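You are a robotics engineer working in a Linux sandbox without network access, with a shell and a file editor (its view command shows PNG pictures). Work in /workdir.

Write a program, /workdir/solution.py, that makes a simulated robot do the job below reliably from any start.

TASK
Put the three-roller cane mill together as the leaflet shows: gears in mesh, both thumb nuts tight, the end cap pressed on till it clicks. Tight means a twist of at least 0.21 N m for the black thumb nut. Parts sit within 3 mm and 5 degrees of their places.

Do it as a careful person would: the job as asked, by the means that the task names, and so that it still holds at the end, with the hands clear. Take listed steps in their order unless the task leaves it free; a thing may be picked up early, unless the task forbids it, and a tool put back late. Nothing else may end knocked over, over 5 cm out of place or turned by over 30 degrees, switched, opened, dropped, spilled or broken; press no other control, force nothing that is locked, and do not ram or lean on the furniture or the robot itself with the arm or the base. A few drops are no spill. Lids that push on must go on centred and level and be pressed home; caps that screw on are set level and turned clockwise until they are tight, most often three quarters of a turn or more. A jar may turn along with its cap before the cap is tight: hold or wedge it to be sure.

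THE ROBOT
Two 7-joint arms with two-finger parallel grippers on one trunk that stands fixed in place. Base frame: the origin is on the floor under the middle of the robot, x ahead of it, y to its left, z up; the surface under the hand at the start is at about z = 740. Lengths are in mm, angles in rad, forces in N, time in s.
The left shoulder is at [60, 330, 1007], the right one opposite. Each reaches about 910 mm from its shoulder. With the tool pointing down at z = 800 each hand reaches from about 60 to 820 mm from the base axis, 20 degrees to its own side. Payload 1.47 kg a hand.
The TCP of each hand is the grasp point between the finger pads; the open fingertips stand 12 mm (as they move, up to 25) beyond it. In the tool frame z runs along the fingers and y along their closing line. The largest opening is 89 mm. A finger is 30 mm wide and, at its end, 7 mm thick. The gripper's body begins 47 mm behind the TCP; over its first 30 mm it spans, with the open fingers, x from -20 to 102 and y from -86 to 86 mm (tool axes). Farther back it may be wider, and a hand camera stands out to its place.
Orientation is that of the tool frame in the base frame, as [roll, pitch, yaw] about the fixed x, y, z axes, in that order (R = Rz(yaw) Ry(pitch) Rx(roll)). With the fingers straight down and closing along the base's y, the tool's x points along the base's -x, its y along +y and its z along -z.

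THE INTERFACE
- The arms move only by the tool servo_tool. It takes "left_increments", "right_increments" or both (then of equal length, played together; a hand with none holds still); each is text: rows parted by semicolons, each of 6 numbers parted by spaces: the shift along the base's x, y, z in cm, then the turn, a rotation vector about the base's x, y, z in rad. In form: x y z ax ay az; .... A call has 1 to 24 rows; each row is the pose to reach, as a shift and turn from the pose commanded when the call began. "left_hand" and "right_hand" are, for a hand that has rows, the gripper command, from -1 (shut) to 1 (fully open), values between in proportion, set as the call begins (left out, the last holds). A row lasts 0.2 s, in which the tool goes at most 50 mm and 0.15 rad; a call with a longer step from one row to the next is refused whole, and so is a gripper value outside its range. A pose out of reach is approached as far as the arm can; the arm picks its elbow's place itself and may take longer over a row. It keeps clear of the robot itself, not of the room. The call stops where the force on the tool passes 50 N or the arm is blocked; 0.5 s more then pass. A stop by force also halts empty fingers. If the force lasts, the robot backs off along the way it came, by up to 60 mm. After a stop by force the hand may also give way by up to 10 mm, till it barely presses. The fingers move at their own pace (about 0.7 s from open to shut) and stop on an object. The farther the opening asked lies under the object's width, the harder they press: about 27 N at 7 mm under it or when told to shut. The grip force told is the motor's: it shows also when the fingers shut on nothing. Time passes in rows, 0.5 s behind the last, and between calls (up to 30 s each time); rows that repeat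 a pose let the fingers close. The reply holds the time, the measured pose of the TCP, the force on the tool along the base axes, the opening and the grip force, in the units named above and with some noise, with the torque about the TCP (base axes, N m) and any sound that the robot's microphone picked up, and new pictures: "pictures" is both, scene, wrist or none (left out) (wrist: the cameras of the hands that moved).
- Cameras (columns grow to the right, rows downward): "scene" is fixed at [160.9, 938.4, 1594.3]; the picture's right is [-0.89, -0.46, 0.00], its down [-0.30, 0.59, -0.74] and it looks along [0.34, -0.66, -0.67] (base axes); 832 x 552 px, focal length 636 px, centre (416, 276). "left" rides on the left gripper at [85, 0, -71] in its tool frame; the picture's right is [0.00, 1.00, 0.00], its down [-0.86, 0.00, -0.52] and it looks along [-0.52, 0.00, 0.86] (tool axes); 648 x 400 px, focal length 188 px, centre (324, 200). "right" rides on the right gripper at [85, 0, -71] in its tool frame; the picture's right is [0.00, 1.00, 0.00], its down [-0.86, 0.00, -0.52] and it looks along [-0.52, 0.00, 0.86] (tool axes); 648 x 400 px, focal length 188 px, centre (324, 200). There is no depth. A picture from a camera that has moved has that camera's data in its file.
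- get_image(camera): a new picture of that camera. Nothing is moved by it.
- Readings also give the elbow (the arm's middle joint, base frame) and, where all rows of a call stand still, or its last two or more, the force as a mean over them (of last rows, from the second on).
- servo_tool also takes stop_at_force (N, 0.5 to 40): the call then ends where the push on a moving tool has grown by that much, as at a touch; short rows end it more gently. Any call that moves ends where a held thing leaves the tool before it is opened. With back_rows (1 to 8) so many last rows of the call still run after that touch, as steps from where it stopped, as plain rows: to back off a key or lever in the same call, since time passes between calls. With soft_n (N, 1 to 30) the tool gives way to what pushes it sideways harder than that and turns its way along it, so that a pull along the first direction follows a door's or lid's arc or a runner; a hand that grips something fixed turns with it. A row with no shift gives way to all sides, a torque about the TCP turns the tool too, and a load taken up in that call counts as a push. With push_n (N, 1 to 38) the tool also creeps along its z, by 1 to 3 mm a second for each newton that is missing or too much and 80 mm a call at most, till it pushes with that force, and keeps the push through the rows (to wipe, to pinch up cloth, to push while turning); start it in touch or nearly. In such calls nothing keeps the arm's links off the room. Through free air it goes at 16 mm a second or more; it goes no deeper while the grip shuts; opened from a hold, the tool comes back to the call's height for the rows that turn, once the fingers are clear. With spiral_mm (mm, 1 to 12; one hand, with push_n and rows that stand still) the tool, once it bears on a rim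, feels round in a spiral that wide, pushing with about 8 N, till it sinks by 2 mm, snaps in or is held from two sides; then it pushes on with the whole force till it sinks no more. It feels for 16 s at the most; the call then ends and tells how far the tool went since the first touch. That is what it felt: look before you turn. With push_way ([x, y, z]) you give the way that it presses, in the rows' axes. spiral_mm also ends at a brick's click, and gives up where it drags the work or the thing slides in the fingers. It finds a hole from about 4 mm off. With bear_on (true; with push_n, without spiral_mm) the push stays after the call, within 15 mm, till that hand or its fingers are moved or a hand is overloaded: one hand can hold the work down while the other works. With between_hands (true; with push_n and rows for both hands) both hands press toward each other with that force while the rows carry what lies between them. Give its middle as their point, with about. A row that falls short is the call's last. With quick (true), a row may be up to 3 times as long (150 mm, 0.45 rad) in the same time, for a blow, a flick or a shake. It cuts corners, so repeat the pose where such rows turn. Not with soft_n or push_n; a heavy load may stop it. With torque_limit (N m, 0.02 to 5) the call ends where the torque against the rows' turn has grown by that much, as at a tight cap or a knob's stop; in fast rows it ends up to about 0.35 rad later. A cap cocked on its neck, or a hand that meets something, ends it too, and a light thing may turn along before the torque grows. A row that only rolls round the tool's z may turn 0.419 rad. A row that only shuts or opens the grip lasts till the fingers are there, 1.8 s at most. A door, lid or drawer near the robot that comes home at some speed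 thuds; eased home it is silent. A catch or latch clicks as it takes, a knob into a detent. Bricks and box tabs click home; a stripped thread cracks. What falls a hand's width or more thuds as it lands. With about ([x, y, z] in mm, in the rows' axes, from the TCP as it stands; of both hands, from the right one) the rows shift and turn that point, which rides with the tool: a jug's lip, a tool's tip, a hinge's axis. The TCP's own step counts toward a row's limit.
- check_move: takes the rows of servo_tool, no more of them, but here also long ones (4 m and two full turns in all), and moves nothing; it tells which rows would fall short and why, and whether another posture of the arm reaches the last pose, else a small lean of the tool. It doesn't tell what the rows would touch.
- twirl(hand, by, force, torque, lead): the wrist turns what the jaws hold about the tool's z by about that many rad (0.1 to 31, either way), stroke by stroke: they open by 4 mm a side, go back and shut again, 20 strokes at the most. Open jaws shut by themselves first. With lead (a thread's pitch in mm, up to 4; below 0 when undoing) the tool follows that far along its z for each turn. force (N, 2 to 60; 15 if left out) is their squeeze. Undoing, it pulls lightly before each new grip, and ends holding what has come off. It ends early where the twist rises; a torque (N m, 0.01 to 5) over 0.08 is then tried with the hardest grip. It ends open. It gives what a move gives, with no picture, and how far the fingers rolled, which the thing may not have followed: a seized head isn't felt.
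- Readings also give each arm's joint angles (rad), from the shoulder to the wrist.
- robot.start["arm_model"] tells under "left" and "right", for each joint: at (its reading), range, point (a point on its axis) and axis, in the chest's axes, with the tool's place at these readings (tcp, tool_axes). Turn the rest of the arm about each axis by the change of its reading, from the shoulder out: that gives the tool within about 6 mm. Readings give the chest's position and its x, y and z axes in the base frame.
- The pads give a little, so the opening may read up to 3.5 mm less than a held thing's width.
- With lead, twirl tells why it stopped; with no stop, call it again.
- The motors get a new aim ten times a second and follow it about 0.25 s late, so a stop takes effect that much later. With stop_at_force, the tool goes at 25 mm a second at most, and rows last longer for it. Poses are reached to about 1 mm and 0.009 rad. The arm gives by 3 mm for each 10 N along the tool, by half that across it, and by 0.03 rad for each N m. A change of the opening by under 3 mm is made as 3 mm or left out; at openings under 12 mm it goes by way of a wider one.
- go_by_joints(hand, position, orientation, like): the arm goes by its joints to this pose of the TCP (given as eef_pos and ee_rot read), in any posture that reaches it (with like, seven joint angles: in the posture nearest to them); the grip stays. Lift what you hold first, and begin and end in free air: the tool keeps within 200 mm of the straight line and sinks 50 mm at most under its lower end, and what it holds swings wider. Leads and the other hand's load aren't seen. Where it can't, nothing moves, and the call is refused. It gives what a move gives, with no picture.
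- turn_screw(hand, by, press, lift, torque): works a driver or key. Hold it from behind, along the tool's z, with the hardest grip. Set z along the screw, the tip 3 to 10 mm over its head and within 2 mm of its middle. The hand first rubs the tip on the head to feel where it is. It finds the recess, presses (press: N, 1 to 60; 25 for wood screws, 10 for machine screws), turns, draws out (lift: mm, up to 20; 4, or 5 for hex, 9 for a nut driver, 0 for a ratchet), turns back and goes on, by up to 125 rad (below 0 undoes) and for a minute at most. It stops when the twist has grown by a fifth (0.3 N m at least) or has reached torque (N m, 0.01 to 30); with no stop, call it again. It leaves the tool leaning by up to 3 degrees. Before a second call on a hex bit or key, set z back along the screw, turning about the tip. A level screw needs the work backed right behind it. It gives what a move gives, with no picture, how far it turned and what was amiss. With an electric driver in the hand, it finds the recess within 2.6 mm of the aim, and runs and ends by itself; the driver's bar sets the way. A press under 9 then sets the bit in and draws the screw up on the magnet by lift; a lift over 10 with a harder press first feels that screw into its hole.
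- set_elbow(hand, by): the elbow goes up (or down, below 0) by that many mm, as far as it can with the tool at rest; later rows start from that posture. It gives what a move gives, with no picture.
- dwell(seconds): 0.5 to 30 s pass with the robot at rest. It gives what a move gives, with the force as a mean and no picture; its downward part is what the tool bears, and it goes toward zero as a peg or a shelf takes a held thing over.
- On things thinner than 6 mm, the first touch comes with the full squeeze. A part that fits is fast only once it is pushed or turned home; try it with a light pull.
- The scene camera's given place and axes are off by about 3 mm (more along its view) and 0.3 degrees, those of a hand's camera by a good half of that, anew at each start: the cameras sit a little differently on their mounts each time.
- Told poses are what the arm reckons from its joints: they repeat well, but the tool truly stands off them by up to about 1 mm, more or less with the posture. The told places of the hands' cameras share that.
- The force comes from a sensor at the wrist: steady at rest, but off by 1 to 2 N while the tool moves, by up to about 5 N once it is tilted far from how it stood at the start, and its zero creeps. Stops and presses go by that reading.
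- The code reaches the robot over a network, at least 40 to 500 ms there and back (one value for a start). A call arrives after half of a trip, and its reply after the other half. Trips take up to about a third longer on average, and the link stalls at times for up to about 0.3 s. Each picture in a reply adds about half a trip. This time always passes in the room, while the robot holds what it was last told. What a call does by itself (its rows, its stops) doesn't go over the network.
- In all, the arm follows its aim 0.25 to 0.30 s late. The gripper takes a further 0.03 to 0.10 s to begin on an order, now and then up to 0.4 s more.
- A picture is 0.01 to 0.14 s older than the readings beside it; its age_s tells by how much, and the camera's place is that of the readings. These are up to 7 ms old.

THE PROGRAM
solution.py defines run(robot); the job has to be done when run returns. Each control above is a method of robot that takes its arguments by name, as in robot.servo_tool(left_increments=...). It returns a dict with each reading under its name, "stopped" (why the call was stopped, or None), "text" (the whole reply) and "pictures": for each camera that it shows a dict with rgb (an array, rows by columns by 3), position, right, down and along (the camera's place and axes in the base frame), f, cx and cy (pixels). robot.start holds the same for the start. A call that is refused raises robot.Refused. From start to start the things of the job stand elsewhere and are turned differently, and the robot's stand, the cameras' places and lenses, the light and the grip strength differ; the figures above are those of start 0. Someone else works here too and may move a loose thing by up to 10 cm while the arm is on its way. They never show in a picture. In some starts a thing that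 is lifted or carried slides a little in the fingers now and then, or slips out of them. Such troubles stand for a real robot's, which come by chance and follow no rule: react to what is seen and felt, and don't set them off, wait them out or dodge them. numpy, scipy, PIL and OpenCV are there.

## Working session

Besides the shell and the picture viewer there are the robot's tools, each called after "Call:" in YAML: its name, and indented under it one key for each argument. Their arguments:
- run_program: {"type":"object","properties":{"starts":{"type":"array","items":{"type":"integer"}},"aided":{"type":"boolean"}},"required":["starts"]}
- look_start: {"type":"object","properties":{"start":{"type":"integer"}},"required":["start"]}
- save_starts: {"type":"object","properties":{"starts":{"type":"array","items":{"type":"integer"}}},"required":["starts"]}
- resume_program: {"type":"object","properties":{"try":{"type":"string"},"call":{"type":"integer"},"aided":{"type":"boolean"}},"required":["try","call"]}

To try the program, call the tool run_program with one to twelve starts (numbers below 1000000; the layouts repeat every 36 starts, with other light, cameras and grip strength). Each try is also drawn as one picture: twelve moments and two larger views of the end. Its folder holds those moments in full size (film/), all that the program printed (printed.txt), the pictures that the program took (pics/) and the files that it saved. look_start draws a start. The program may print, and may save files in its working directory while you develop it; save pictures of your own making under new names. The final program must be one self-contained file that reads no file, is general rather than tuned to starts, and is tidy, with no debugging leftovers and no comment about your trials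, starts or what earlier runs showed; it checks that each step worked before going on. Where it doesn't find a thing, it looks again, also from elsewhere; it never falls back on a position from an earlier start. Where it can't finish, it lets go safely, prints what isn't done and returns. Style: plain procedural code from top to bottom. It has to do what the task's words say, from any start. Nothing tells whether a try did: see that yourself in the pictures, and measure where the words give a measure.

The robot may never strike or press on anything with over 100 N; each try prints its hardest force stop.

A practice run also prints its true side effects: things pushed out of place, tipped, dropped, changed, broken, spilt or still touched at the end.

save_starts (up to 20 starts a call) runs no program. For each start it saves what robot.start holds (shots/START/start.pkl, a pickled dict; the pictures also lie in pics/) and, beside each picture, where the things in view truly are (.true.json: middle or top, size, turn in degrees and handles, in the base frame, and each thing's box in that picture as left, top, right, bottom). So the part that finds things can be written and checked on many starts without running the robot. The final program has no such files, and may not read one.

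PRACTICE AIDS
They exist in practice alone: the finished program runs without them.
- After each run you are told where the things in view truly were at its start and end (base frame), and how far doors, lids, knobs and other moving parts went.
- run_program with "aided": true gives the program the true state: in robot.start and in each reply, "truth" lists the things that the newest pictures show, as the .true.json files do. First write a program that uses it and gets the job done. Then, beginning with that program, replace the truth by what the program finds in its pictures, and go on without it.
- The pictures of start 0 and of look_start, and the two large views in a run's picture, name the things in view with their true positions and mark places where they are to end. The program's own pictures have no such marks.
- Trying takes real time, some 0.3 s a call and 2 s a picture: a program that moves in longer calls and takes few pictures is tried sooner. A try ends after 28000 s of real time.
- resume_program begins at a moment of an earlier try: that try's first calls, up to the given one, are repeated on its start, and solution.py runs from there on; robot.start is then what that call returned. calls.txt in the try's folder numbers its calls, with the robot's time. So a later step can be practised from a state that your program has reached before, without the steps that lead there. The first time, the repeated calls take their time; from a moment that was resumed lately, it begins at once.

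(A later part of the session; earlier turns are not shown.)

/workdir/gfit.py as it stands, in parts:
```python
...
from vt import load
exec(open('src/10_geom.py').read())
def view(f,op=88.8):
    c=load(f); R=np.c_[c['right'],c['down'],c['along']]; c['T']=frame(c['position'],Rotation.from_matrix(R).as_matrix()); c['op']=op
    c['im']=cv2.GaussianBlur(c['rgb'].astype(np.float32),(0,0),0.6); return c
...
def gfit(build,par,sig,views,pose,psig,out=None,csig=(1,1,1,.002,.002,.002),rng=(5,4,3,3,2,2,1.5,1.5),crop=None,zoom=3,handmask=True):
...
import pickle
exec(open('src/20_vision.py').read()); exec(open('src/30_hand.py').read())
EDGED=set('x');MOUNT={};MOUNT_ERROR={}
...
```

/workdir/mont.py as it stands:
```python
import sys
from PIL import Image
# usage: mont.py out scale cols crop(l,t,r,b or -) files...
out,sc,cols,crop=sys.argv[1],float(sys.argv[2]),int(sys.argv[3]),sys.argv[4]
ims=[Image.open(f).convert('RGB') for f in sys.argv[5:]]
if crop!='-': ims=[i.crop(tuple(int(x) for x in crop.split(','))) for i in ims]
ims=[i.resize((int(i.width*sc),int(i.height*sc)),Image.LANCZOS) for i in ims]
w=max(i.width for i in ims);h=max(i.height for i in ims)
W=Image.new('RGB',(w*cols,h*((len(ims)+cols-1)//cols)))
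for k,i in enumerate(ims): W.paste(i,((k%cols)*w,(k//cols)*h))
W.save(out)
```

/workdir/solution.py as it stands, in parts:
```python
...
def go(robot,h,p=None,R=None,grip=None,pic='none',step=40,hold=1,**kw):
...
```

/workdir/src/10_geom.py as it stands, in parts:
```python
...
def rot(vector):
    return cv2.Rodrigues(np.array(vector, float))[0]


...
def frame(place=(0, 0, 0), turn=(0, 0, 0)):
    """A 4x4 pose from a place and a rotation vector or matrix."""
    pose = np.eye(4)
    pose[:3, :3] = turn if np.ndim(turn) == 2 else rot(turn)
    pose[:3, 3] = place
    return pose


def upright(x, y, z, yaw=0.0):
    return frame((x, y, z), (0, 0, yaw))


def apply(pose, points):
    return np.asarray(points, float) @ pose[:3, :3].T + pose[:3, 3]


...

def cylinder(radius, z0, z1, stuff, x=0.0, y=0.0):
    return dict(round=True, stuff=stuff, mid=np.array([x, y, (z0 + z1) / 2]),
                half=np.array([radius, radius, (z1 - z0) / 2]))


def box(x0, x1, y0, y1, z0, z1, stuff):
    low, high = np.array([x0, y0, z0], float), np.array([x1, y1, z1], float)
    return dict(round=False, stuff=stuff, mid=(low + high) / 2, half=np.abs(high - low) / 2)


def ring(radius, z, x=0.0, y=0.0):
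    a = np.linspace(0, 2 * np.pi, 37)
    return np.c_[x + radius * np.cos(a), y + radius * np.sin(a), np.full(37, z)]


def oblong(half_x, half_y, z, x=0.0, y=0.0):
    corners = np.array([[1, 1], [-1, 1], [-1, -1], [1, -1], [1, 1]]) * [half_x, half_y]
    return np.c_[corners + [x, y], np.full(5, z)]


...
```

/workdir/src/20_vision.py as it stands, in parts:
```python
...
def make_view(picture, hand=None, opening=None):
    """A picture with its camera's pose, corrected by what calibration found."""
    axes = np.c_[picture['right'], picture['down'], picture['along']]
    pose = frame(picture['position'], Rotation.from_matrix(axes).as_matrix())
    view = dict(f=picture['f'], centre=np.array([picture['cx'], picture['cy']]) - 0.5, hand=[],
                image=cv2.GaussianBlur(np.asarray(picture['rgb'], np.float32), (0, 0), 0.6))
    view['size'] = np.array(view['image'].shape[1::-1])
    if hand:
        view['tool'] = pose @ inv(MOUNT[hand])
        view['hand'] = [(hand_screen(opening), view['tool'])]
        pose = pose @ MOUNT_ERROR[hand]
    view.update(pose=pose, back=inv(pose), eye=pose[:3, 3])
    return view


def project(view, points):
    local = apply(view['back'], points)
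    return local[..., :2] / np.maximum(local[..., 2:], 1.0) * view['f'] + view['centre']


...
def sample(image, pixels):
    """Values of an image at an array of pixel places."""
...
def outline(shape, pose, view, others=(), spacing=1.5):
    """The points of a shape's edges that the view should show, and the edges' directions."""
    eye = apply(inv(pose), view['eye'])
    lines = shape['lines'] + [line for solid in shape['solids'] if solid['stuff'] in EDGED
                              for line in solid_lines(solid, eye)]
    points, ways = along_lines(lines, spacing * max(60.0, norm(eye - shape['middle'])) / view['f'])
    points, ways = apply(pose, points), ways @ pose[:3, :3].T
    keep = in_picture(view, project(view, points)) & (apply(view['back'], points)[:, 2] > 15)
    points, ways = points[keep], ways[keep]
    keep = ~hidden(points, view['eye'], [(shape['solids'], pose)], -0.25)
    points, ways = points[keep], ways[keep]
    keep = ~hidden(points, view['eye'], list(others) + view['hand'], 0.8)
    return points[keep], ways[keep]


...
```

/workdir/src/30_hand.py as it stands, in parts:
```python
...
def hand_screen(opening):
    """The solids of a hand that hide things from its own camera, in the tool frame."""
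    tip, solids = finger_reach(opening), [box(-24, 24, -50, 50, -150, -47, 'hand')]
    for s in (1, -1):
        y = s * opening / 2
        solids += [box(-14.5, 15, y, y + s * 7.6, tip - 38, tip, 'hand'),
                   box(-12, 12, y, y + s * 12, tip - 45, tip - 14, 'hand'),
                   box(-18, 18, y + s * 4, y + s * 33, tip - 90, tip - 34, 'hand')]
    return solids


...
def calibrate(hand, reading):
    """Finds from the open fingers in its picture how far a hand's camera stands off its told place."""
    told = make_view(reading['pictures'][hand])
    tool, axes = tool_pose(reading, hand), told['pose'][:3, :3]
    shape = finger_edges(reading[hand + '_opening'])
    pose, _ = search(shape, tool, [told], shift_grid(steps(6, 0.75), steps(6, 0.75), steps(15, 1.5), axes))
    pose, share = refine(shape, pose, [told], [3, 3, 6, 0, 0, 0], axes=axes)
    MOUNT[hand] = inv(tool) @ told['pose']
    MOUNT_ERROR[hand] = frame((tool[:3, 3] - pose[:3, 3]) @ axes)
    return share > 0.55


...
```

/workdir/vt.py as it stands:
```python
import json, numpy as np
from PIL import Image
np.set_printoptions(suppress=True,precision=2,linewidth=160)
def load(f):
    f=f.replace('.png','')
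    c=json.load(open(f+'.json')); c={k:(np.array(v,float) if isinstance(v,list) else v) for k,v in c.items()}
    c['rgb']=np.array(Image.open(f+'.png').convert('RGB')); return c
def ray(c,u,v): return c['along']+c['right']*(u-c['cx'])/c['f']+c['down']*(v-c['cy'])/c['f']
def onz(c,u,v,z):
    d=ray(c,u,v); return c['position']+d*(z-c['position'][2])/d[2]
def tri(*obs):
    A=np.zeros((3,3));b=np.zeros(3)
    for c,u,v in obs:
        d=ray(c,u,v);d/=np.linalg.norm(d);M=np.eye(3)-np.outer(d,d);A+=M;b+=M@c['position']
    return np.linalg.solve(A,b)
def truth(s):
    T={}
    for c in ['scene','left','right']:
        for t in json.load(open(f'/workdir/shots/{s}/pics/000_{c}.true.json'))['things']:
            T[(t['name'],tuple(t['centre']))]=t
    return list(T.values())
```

View /workdir/v/m.png

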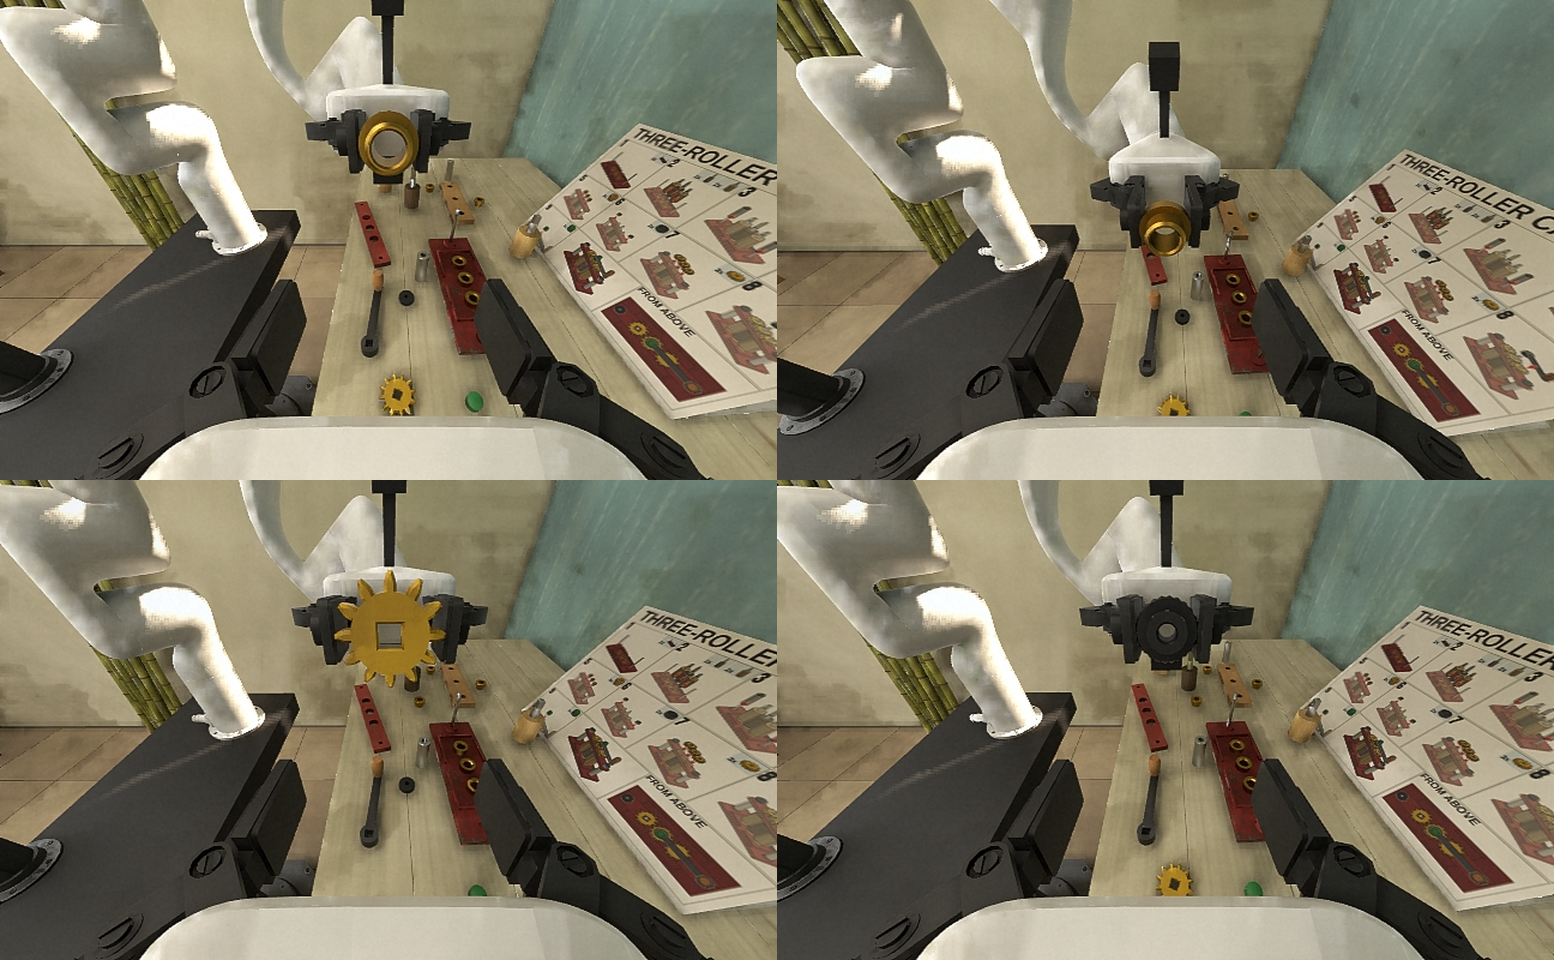

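```bash
cd /workdir
cat > build.sh <<'EOF'
#!/bin/bash
# build.sh          -> dev solution.py ; build.sh final -> solution.py without dev lines
cd /workdir
if [ "$1" = final ]; then cat $(ls src/*.py | grep -v dev) | grep -v '#DEV$' > solution.py
else cat src/*.py $2 > solution.py; fi
python -c "import ast;ast.parse(open('solution.py').read())" && wc -l solution.py
EOF
chmod +x build.sh
cat > src/00_head.py <<'EOF'
"""Puts the three-roller cane mill together as its leaflet shows.

The parts are found by fitting their shapes to the wrist cameras' pictures. Each is then picked up,
measured in the fingers, set into its seat by feel and looked at again. Lengths are in mm.
"""
import cv2
import numpy as np
from numpy.linalg import inv, norm
from scipy.spatial.transform import Rotation

HANDS = ('left', 'right')
TABLE = 740.0
FULL_OPENING = 88.8
UP = np.array([0.0, 0.0, 1.0])

NOW = {}      # the robot and its latest reading
ARMS = {}     # per hand: its model, its camera's mount and what it holds
THINGS = []   # what is known to be on the table: kind, pose, and for a fitted part its seat on the bed
EOF
python - <<'EOF'
s=open('src/10_geom.py').read()
s=s.replace('''def cylinder(radius, z0, z1, stuff, x=0.0, y=0.0):
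    return dict(round=True, stuff=stuff, mid=np.array([x, y, (z0 + z1) / 2]),
                half=np.array([radius, radius, (z1 - z0) / 2]))


def box(x0, x1, y0, y1, z0, z1, stuff):
    low, high = np.array([x0, y0, z0], float), np.array([x1, y1, z1], float)
    return dict(round=False, stuff=stuff, mid=(low + high) / 2, half=np.abs(high - low) / 2)
''','''def cylinder(radius, z0, z1, stuff=None, x=0.0, edged=True):
    return dict(round=True, stuff=stuff, edged=edged, mid=np.array([x, 0, (z0 + z1) / 2]),
                half=np.array([radius, radius, (z1 - z0) / 2]))


def box(x0, x1, y0, y1, z0, z1, stuff=None, edged=True):
    low, high = np.array([x0, y0, z0], float), np.array([x1, y1, z1], float)
    return dict(round=False, stuff=stuff, edged=edged, mid=(low + high) / 2, half=np.abs(high - low) / 2)
''')
s+='''

def cloud(solids, spacing):
    """Points all over the solids' surfaces."""
    points = []
    for solid in solids:
        half = solid['half']
        grid = np.stack(np.meshgrid(*[np.linspace(-h, h, int(2 * h / spacing) + 2) for h in half]), -1).reshape(-1, 3)
        grid = grid[(np.abs(grid) > half - 1e-6).any(1)]
        if solid['round']:
            grid[:, :2] *= (np.abs(grid[:, :2]).max(1) / (norm(grid[:, :2], axis=1) + 1e-9))[:, None]
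        points.append(grid + solid['mid'])
    return np.vstack(points)
'''
open('src/10_geom.py','w').write(s)
EOF
cat > src/15_shapes.py <<'EOF'


# ---------------------------------------------------------------- the parts

def make_shape(solids, lines=(), bulk=(), **facts):
    """A part standing on its foot: solids and edge lines as they are seen, and further bulk to keep clear of.

    width is what the fingers close on, spot where along x they do, and floor how low their tips may go.
    period is the turn about z after which the part looks the same (0 if it is round).
    """
    points = cloud(list(solids) + list(bulk), 3.0)
    low, high = points.min(0), points.max(0)
    return dict(dict(spot=0.0, period=0.0), solids=solids, lines=list(lines), cloud=points, middle=(low + high) / 2,
                top=high[2], size=norm((high - low)[:2]) / 2, **facts)


def roller_shape(stuff, square_top, pin=()):
    return make_shape([cylinder(8, 0, 14, 'steel'), cylinder(22.6, 14, 76, stuff), cylinder(8, 76, 100, 'steel'),
                       cylinder(6.3, 100, square_top, 'steel', edged=False), *pin], width=16, floor=79)


def gear_shape():
    flank = np.array([[18.9, 5.1, 12], [19.6, 1.7, 12], [24, 1.3, 12], [26.2, 0.4, 12]])
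    tooth = np.vstack([flank * [1, -1, 1], flank[::-1]])
    teeth = np.vstack([tooth[1:] @ rot(UP * k * np.pi / 6).T for k in range(12)])
    return make_shape([cylinder(19.5, 0, 12, 'yellow', edged=False)], [teeth, oblong(6.9, 6.9, 12)],
                      [cylinder(27.3, 0, 12)], width=54.8, floor=1.5, period=np.pi / 2)


SHAFTS, STUDS = (0, -48, 48), (-118, 118)
SHAPES = {
    'bed': make_shape([box(-140, 140, -50, 50, 0, 12, 'red')]
                      + [cylinder(15, 12, 26, 'yellow', x, edged=False) for x in SHAFTS]
                      + [cylinder(4, 18, 116, 'steel', x) for x in STUDS],
                      [ring(15, 26, x) for x in SHAFTS], [box(-86, 86, -43, 43, 12, 24)],
                      width=8, floor=22, period=np.pi),
    'dark roller': roller_shape('dark', 131, [cylinder(3.7, 131, 140, 'steel', edged=False)]),
    'pale roller': roller_shape('wood', 119),
    'pillar': make_shape([cylinder(12, 0, 74, 'steel')], [ring(5.8, 74)], width=24, floor=50),
    'plate': make_shape([box(-135, 135, -20, 20, 0, 14, 'red')],
                        [ring(12.2, 14, x) for x in SHAFTS] + [ring(4.6, 14, x) for x in STUDS],
                        width=40, floor=2, period=np.pi),
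    'bush': make_shape([cylinder(11.7, 0, 12, 'yellow'), cylinder(15.8, 12, 22, 'yellow')], [ring(8.3, 22)],
                       width=32, floor=13.5),
    'nut': make_shape([cylinder(11, 0, 4, 'black', edged=False), cylinder(15.7, 4, 15, 'black')], [ring(4.15, 15)],
                      width=32, floor=4),
    'gear': gear_shape(),
    'crank': make_shape([cylinder(15, 0, 20, 'black'), box(12, 131, -8.8, 8.8, 11, 20, 'black'),
                         cylinder(10.5, 20, 64, 'wood', 120, edged=False)], [oblong(6.9, 6.9, 20), ring(8.8, 64, 120)],
                        width=30, floor=3, period=2 * np.pi),
    'cap': make_shape([cylinder(11, 0, 15, 'green')], width=22, floor=3),
    'rack': make_shape([box(-135, 135, -30, 30, 0, 14, 'wood')], [ring(9, 14, x) for x in (-90, 0, 90)], period=np.pi),
    'block': make_shape([box(-20, 20, -20, 20, 0, 10, 'wood')], period=np.pi / 2),
}
EOF
python - <<'EOF'
from vt import *
import collections
D=collections.defaultdict(set)
for s in range(36):
    for t in truth(s): D[t['name']].add((tuple(t['size']),t['tilt'],tuple(t['foot_top_z'])))
for k,v in D.items(): print(k,v)
EOF
python mont.py v/m.png 3 2 330,130,648,260 runs/005_start0/pics/006_left.png runs/005_start6/pics/00[5-7]_left.png;  python mont.py v/a.png 3 2 60,100,380,240 runs/005_start{5,6,7,10}/pics/002_left.png
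```

```text
red mill bed {((280.0, 100.0, 116.0), 0, (740.0, 856.0))}
pale short roller {((46.0, 46.0, 119.0), 90, (737.0, 789.0)), ((46.0, 46.0, 119.0), 90, (734.0, 793.0)), ((46.0, 46.0, 119.0), 90, (736.0, 789.0)), ((46.0, 46.0, 119.0), 0, (740.0, 859.0)), ((46.0, 46.0, 119.0), 90, (733.0, 793.0))}
brass bush {((32.0, 32.0, 22.0), 0, (740.0, 762.0))}
yellow gear {((55.0, 55.0, 12.0), 0, (740.0, 752.0))}
dark long roller {((46.0, 46.0, 140.0), 0, (740.0, 880.0)), ((46.0, 46.0, 140.0), 87, (739.0, 792.0)), ((46.0, 46.0, 140.0), 90, (732.0, 794.0))}
aluminium pillar {((24.0, 24.0, 74.0), 0, (740.0, 814.0))}
red bridge plate {((270.0, 40.0, 14.0), 0, (740.0, 754.0))}
mill crank {((146.0, 30.0, 62.0), 0, (740.0, 802.0)), ((146.0, 30.0, 62.0), 5, (730.0, 804.0))}
black thumb nut {((32.0, 32.0, 15.0), 0, (740.0, 755.0))}
```

View /workdir/v/a.png

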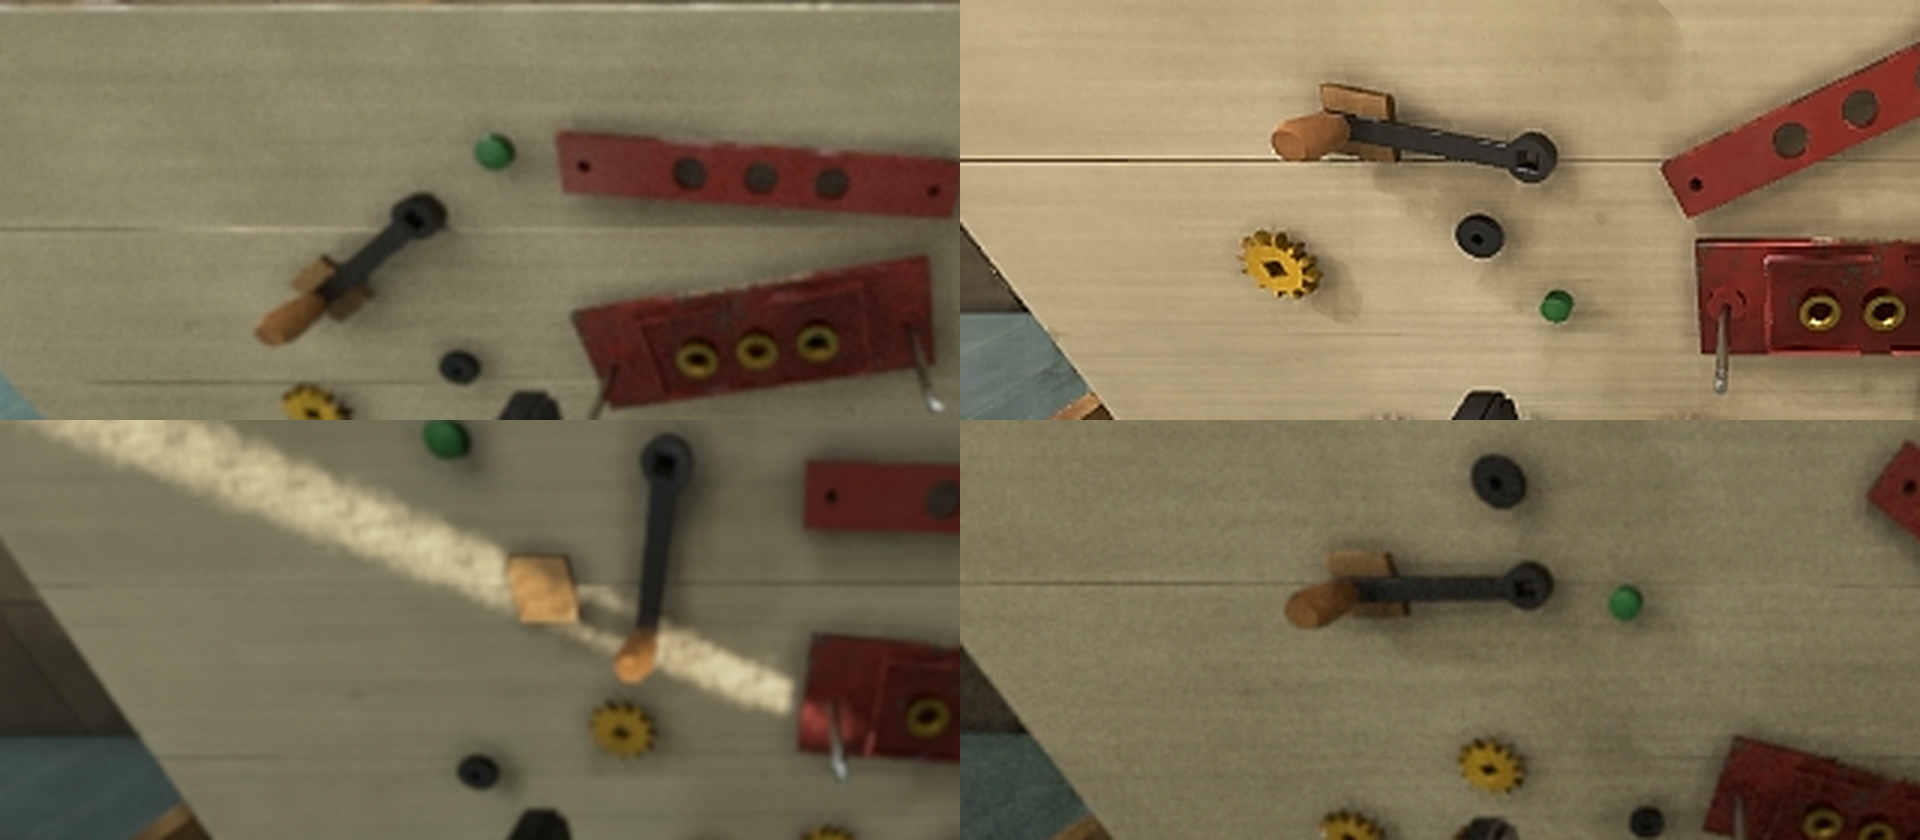

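```bash
cd /workdir && python - <<'EOF'
s=open('src/20_vision.py').read()
s=s.replace("if solid['stuff'] in EDGED","if solid['edged']")
s=s.replace("view['tool'] = pose @ inv(MOUNT[hand])","view['tool'] = pose @ inv(ARMS[hand]['mount'])")
s=s.replace("pose = pose @ MOUNT_ERROR[hand]","pose = pose @ ARMS[hand]['mount error']")
open('src/20_vision.py','w').write(s)
s=open('src/30_hand.py').read()
s=s.replace("MOUNT[hand] =","ARMS[hand]['mount'] =").replace("MOUNT_ERROR[hand] =","ARMS[hand]['mount error'] =").replace(", 'hand')",")")
open('src/30_hand.py','w').write(s)
s=open('src/15_shapes.py').read()
s=s.replace("cylinder(15, 0, 20, 'black'), box(12, 131, -8.8, 8.8, 11, 20, 'black')","cylinder(15, 0, 18, 'black'), box(12, 131, -8.8, 8.8, 10, 18, 'black')").replace("cylinder(10.5, 20, 64, 'wood', 120, edged=False)], [oblong(6.9, 6.9, 20), ring(8.8, 64, 120)]","cylinder(10.5, 18, 62, 'wood', 120, edged=False)], [oblong(6.9, 6.9, 18), ring(8.8, 62, 120)]")
open('src/15_shapes.py','w').write(s)
EOF
cat > dev.py <<'EOF'
# offline harness: loads the program's sources
import os
os.environ['OMP_NUM_THREADS']=os.environ['OPENBLAS_NUM_THREADS']='1'
import glob,pickle,json,time,sys
from vt import load,truth
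for _f in sorted(glob.glob('/workdir/src/*.py')): exec(compile(open(_f).read(),_f,'exec'))
np.set_printoptions(suppress=True,precision=2,linewidth=170)
KIND={'red mill bed':'bed','pale short roller':'pale roller','dark long roller':'dark roller','brass bush':'bush','yellow gear':'gear','aluminium pillar':'pillar','red bridge plate':'plate','mill crank':'crank','black thumb nut':'nut','green end cap':'cap','wooden rest block':'block'}
def setup(s):
    st=pickle.load(open(f'/workdir/shots/{s}/start.pkl','rb'))
    for h in HANDS: ARMS[h]={}; calibrate(h,st)
    return st
def pview(f,op=88.8):
    return make_view(load(f),'left' if 'left' in f.split('/')[-1] else 'right',op)
def draw(view,bodies,zoom=3,pad=12,full=False):
    P=[project(view,outline(s,p,view)[0]) for s,p in bodies]; P=np.vstack(P+[np.zeros((0,2))])
    if full or not len(P): lo,hi=np.array([0,0]),view['size']
    else: lo=np.maximum(P.min(0)-pad,0).astype(int);hi=np.minimum(P.max(0)+pad,view['size']).astype(int)
    im=(255*(np.clip(view['image'][lo[1]:hi[1],lo[0]:hi[0]],0,255)/255)**.75).astype(np.uint8); z=min(zoom,1300/im.shape[1]); im=cv2.resize(im,None,fx=z,fy=z,interpolation=cv2.INTER_CUBIC)
    for p in P: 
        q=np.round((p-lo+.5)*z-.5).astype(int); im[max(q[1],0):q[1]+(2 if z>2.5 else 1),max(q[0],0):q[0]+(2 if z>2.5 else 1)]=(0,255,255)
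    return im
def sheet(ims,f='v/m.png',W=1500):
    x=y=h=0;pl=[]
    for i in ims:
        if x+i.shape[1]>W: x=0;y+=h;h=0
        pl.append((x,y));x+=i.shape[1];h=max(h,i.shape[0])
    S=np.zeros((y+h,W,3),np.uint8)
    for i,(x,y) in zip(ims,pl): S[y:y+i.shape[0],x:x+i.shape[1]]=i
    cv2.imwrite(f,S[...,::-1])
def ortho(view,z=TABLE,res=1.5,x=(150,1000),y=(-450,900)):
    X,Y=np.meshgrid(np.arange(*x,res),np.arange(*y,res),indexing='ij')
    return sample(view['image'],project(view,np.dstack([X,Y,X*0+z])))
EOF
cat > t.py <<'EOF'
from dev import *
import gfit as G
G.ARMS=ARMS
def gv(s,f,op=88.8):
    setup(s); v=pview(f,op); c=G.view(f,op); c['T']=v['pose']; c['E']=ARMS['left' if 'left' in f else 'right']['mount error']; return c
cs=(.3,.3,.3,.003,.003,.003); ps=[5,5,.2,0,0,.05]
P='runs/005_start0/pics/'
setup(0); v=pview(P+'009_left'); 
def rack(p): return [box(-p['a'],p['a'],-p['b'],p['b'],0,p['h'],'w')],[ring(p['r'],p['h'],x) for x in (-p['s'],0,p['s'])]
from vt import onz,tri
c=load(P+'009_left'); a,b=onz(c,237,99,754),onz(c,307,162,754); print(a,b)
m=(a+b)/2
ims=G.gfit(rack,dict(a=122,b=30,h=14,r=9,s=85),{'*':5},[gv(0,P+k) for k in ('009_left','011_left','006_left','002_left')],upright(m[0],m[1],740,np.arctan2(*(b-a)[1::-1])),ps,csig=cs,rng=(6,5,4,3,2,2,1.5),handmask=False)
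c=load(P+'004_right'); m=onz(c,376,40,750); print(m)
def blk(p): return [box(-p['a'],p['a'],-p['b'],p['b'],0,p['h'],'w')],[]
ims+=G.gfit(blk,dict(a=20,b=20,h=10),{'*':4},[gv(0,P+k) for k in ('004_right','003_right','006_left','002_left')],upright(m[0],m[1],740,0),ps,csig=cs,rng=(4,3,2,2,1.5),handmask=False)
def crank(p): return [cylinder(p['R'],0,p['H'],'k'),box(12,p['L'],-p['w'],p['w'],10,p['a1'],'k'),cylinder(10,p['a1'],58,'-',p['X'])],[oblong(p['h'],p['h'],p['H']),ring(p['tr'],62,p['X'])]
A='runs/003_start0/pics/';B='runs/004_start0/pics/'
T=upright(417,45,741.3,np.radians(85))@frame(turn=(0,.087,0))
ims+=G.gfit(crank,dict(R=15,H=18,L=130,w=8,a1=18,X=120,h=6.5,tr=8.5),{'*':2,'R':.1},[gv(0,A+'050_left'),gv(0,P+'002_left'),gv(0,P+'003_right')],T,[3,3,.3,0,0,.03],csig=cs,rng=(7,6,5,4,3,3,2,2,1.5),handmask=False)
sheet(ims)
EOF
sed -i "s#^exec(open('src/10_geom.py').read())#from dev import *#; /^exec(open('src\/20/d" gfit.py && python t.py
```

```text
[665.7  413.93 754.  ] [661.8  580.35 754.  ]
a=112.97(0.20) b=29.88(0.07) h=17.75(0.20) r=8.33(0.10) s=79.97(0.18) | pose [-2.29  1.49  0.05  0.    0.   -0.03] cam [0.1  0.06 0.17] [0.2  0.01 0.13] rms 0.33
[ 482.81 -118.09  750.  ]
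a=21.66(0.08) b=19.80(0.10) h=9.21(0.33) | pose [ 1.27 -0.06  0.14  0.    0.   -0.  ] cam [-0.   -0.17  0.26] [0.18 0.14 0.3 ] rms 0.34
R=15.04(0.06) H=16.09(0.25) L=127.65(0.46) w=8.89(0.05) a1=11.82(0.21) X=117.31(0.34) h=6.92(0.09) tr=9.08(0.12) | pose [ 0.01 -0.43  0.46  0.    0.   -0.01] cam [ 0.   -0.24  0.39] [ 0.3  -0.21  0.41] rms 0.4
```

View /workdir/v/m.png

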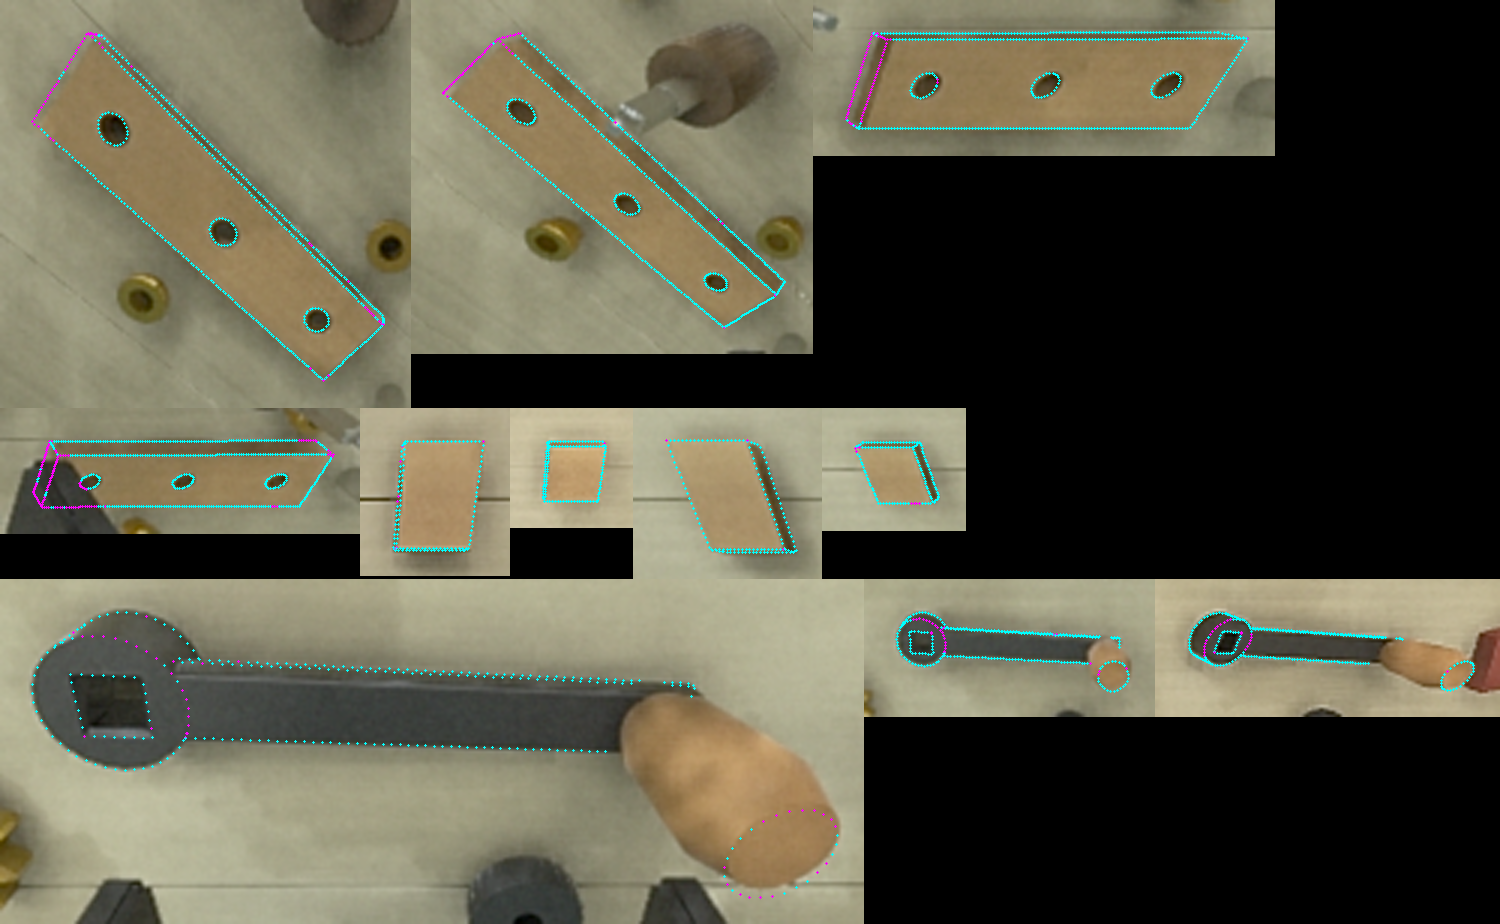

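```bash
cd /workdir && python - <<'EOF'
s=open('src/15_shapes.py').read()
s=s.replace("cylinder(15, 0, 18, 'black'), box(12, 131, -8.8, 8.8, 10, 18, 'black')","cylinder(15, 0, 16, 'black'), box(12, 128, -8, 8, 10, 16, 'black')").replace("cylinder(10.5, 18, 62, 'wood', 120, edged=False)], [oblong(6.9, 6.9, 18), ring(8.8, 62, 120)]","cylinder(10.5, 16, 62, 'wood', 120, edged=False)], [oblong(6.9, 6.9, 16), ring(8.5, 62, 120)]")
s=s.replace("box(-135, 135, -30, 30, 0, 14, 'wood')], [ring(9, 14, x) for x in (-90, 0, 90)]","box(-110, 110, -30, 30, 0, 18, 'wood')], [ring(8.3, 18, x) for x in (-80, 0, 80)]").replace("box(-20, 20, -20, 20, 0, 10, 'wood')], period=np.pi / 2","box(-22, 22, -20, 20, 0, 10, 'wood')], period=np.pi")
open('src/15_shapes.py','w').write(s)
EOF
cat > t.py <<'EOF'
from dev import *
from vt import onz,tri
ims=[]
for s in (0,1,3,10):
    setup(s); F=sorted(glob.glob(f'runs/005_start{s}/pics/*left.png'))
    v=pview(F[2]); ims.append(cv2.resize(v['image'][150:400,150:500].astype(np.uint8),None,fx=2,fy=2)); 
    v=pview(F[3]); ims.append(cv2.resize(v['image'][0:250,0:350].astype(np.uint8),None,fx=2,fy=2)); 
sheet(ims)
EOF
python t.py
```

```text
(no output)
```

View /workdir/v/m.png

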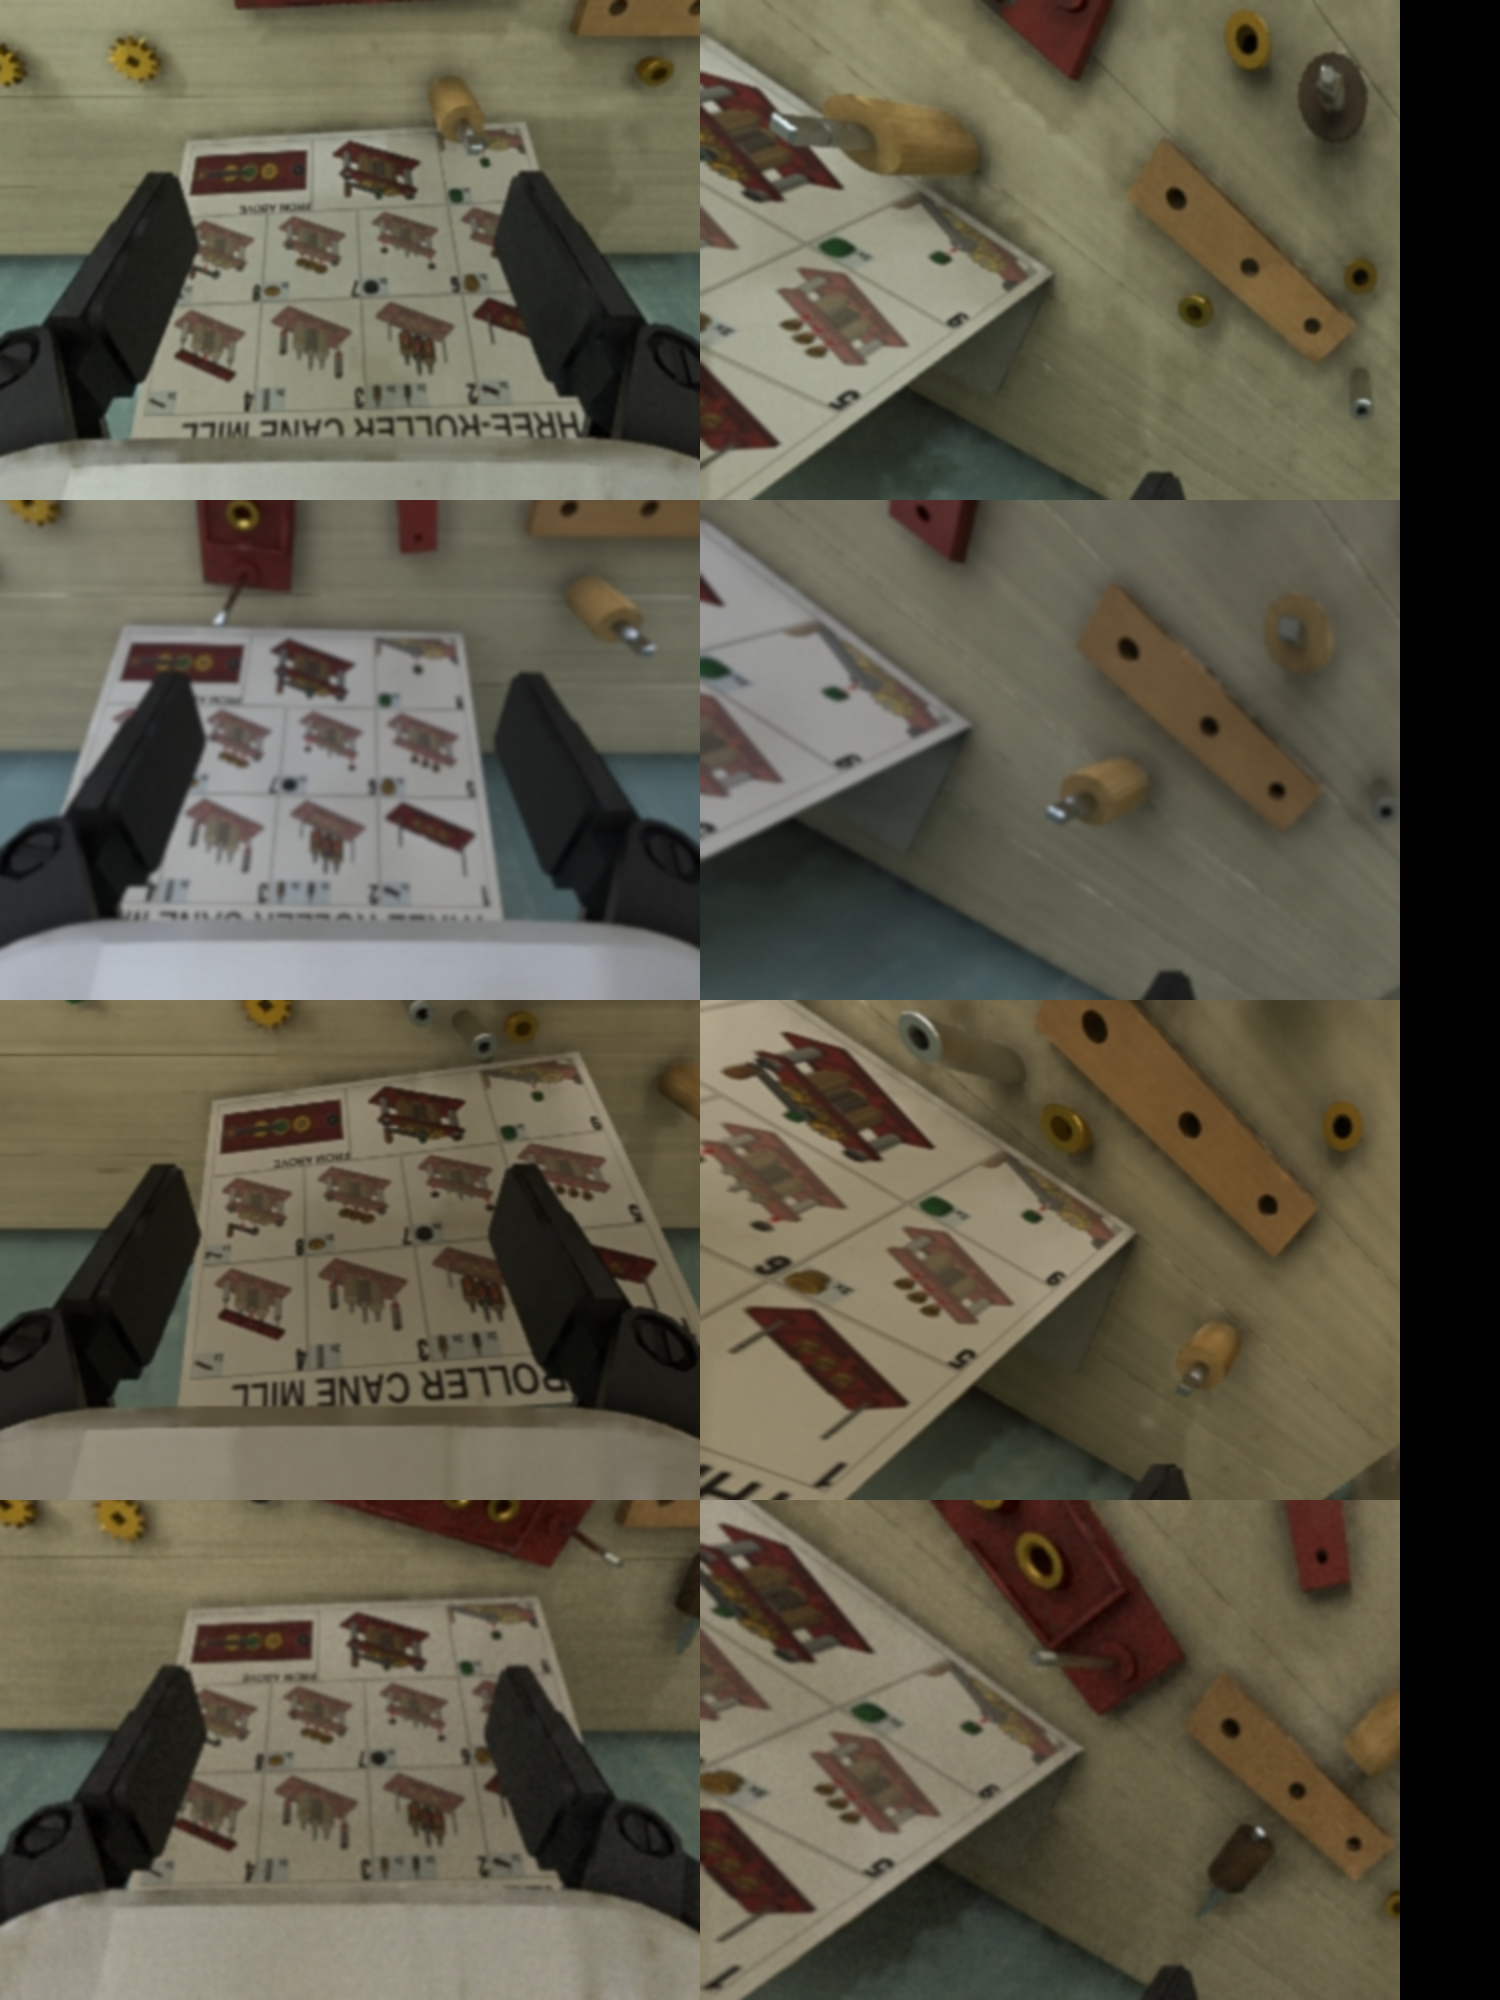

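```bash
cd /workdir && cat > t.py <<'EOF'
from dev import *
import gfit as G
from vt import onz,tri
def gv(s,f,op=88.8):
    setup(s); v=pview(f,op); c=G.view(f,op); c['T']=v['pose']; c['E']=ARMS['left' if 'left' in f else 'right']['mount error']; return c
cs=(.3,.3,.3,.003,.003,.003)
s=3;F=sorted(glob.glob(f'runs/005_start{s}/pics/*t.png'));print(F)
setup(s); v=pview(F[5])
def onp(v,u,w,T):
    d=v['pose'][:3,:3]@np.r_[(np.array([u,w])-v['centre'])/v['f'],1]; e=apply(inv(T),v['eye']); d=d@T[:3,:3]; return e-d*e[2]/d[2]
a,b=[onp(v,150+u/2,150+(w-1000)/2,upright(0,0,741))+[0,0,741] for u,w in((213,1101),(580,1052))];print(a,b,norm(a-b))
T=upright(*(a+b)/2,np.arctan2(*(b-a)[1::-1])-np.pi/2)@frame(turn=(0,-np.radians(62),0))
for u,w in((220,1122),(342,1101),(348,1136),(221,1156),(210,1180),(608,1128),(200,1278),(480,1070),(350,1170),(195,1370)): print(onp(v,150+u/2,150+(w-1000)/2,T))
def leaf(p):
    L=[np.array([[x,-p['m'],0],[x,p['m'],0]]) for x in(p['x1'],p['x2'],p['x3'])]+[np.array([[p['x1'],y,0],[p['x3'],y,0]]) for y in(-p['m']/2,0,p['m']/2)]
    return [],[oblong(p['L']/2,p['W'],0,p['L']/2),oblong(p['a'],p['b'],0,p['x'],p['y'])]+L
ims=G.gfit(leaf,dict(L=300,W=208,m=202,x1=94,x2=180,x3=265,a=23,b=63,x=45,y=-133),{'*':4},[gv(s,F[k]) for k in (2,4,5,6)],T,[5,5,.5,0.003,.02,.02],csig=cs,rng=(6,5,4,3,2,2,1.5))
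sheet(ims)
EOF
python t.py
```

```text
['runs/005_start3/pics/000_left.png', 'runs/005_start3/pics/000_right.png', 'runs/005_start3/pics/002_left.png', 'runs/005_start3/pics/003_right.png', 'runs/005_start3/pics/004_right.png', 'runs/005_start3/pics/006_left.png', 'runs/005_start3/pics/008_left.png', 'runs/005_start3/pics/011_left.png']
[783.29 -10.73 741.  ] [719.74 411.96 741.  ] 427.4421795420145
[  30.37 -201.62    0.  ]
[ 23.43 -57.46   0.  ]
[ 68.2  -53.77   0.  ]
[  73.58 -195.75    0.  ]
[  99.93 -205.12    0.  ]
[ 94.07 204.93   0.  ]
[ 195.27 -203.06    0.  ]
[  6.27 102.04   0.  ]
[106.75 -54.49   0.  ]
[ 265.77 -197.66    0.  ]
L=301.35(0.23) W=210.70(0.15) m=202.97(0.22) x1=92.64(0.12) x2=180.81(0.16) x3=270.93(0.20) a=24.41(0.09) b=68.68(0.15) x=45.47(0.13) y=-125.38(0.18) | pose [-3.75 -3.6   2.67 -0.    0.04  0.  ] cam [ 0.13 -0.46  0.85] [-0.01 -0.11  0.05] rms 0.32
```

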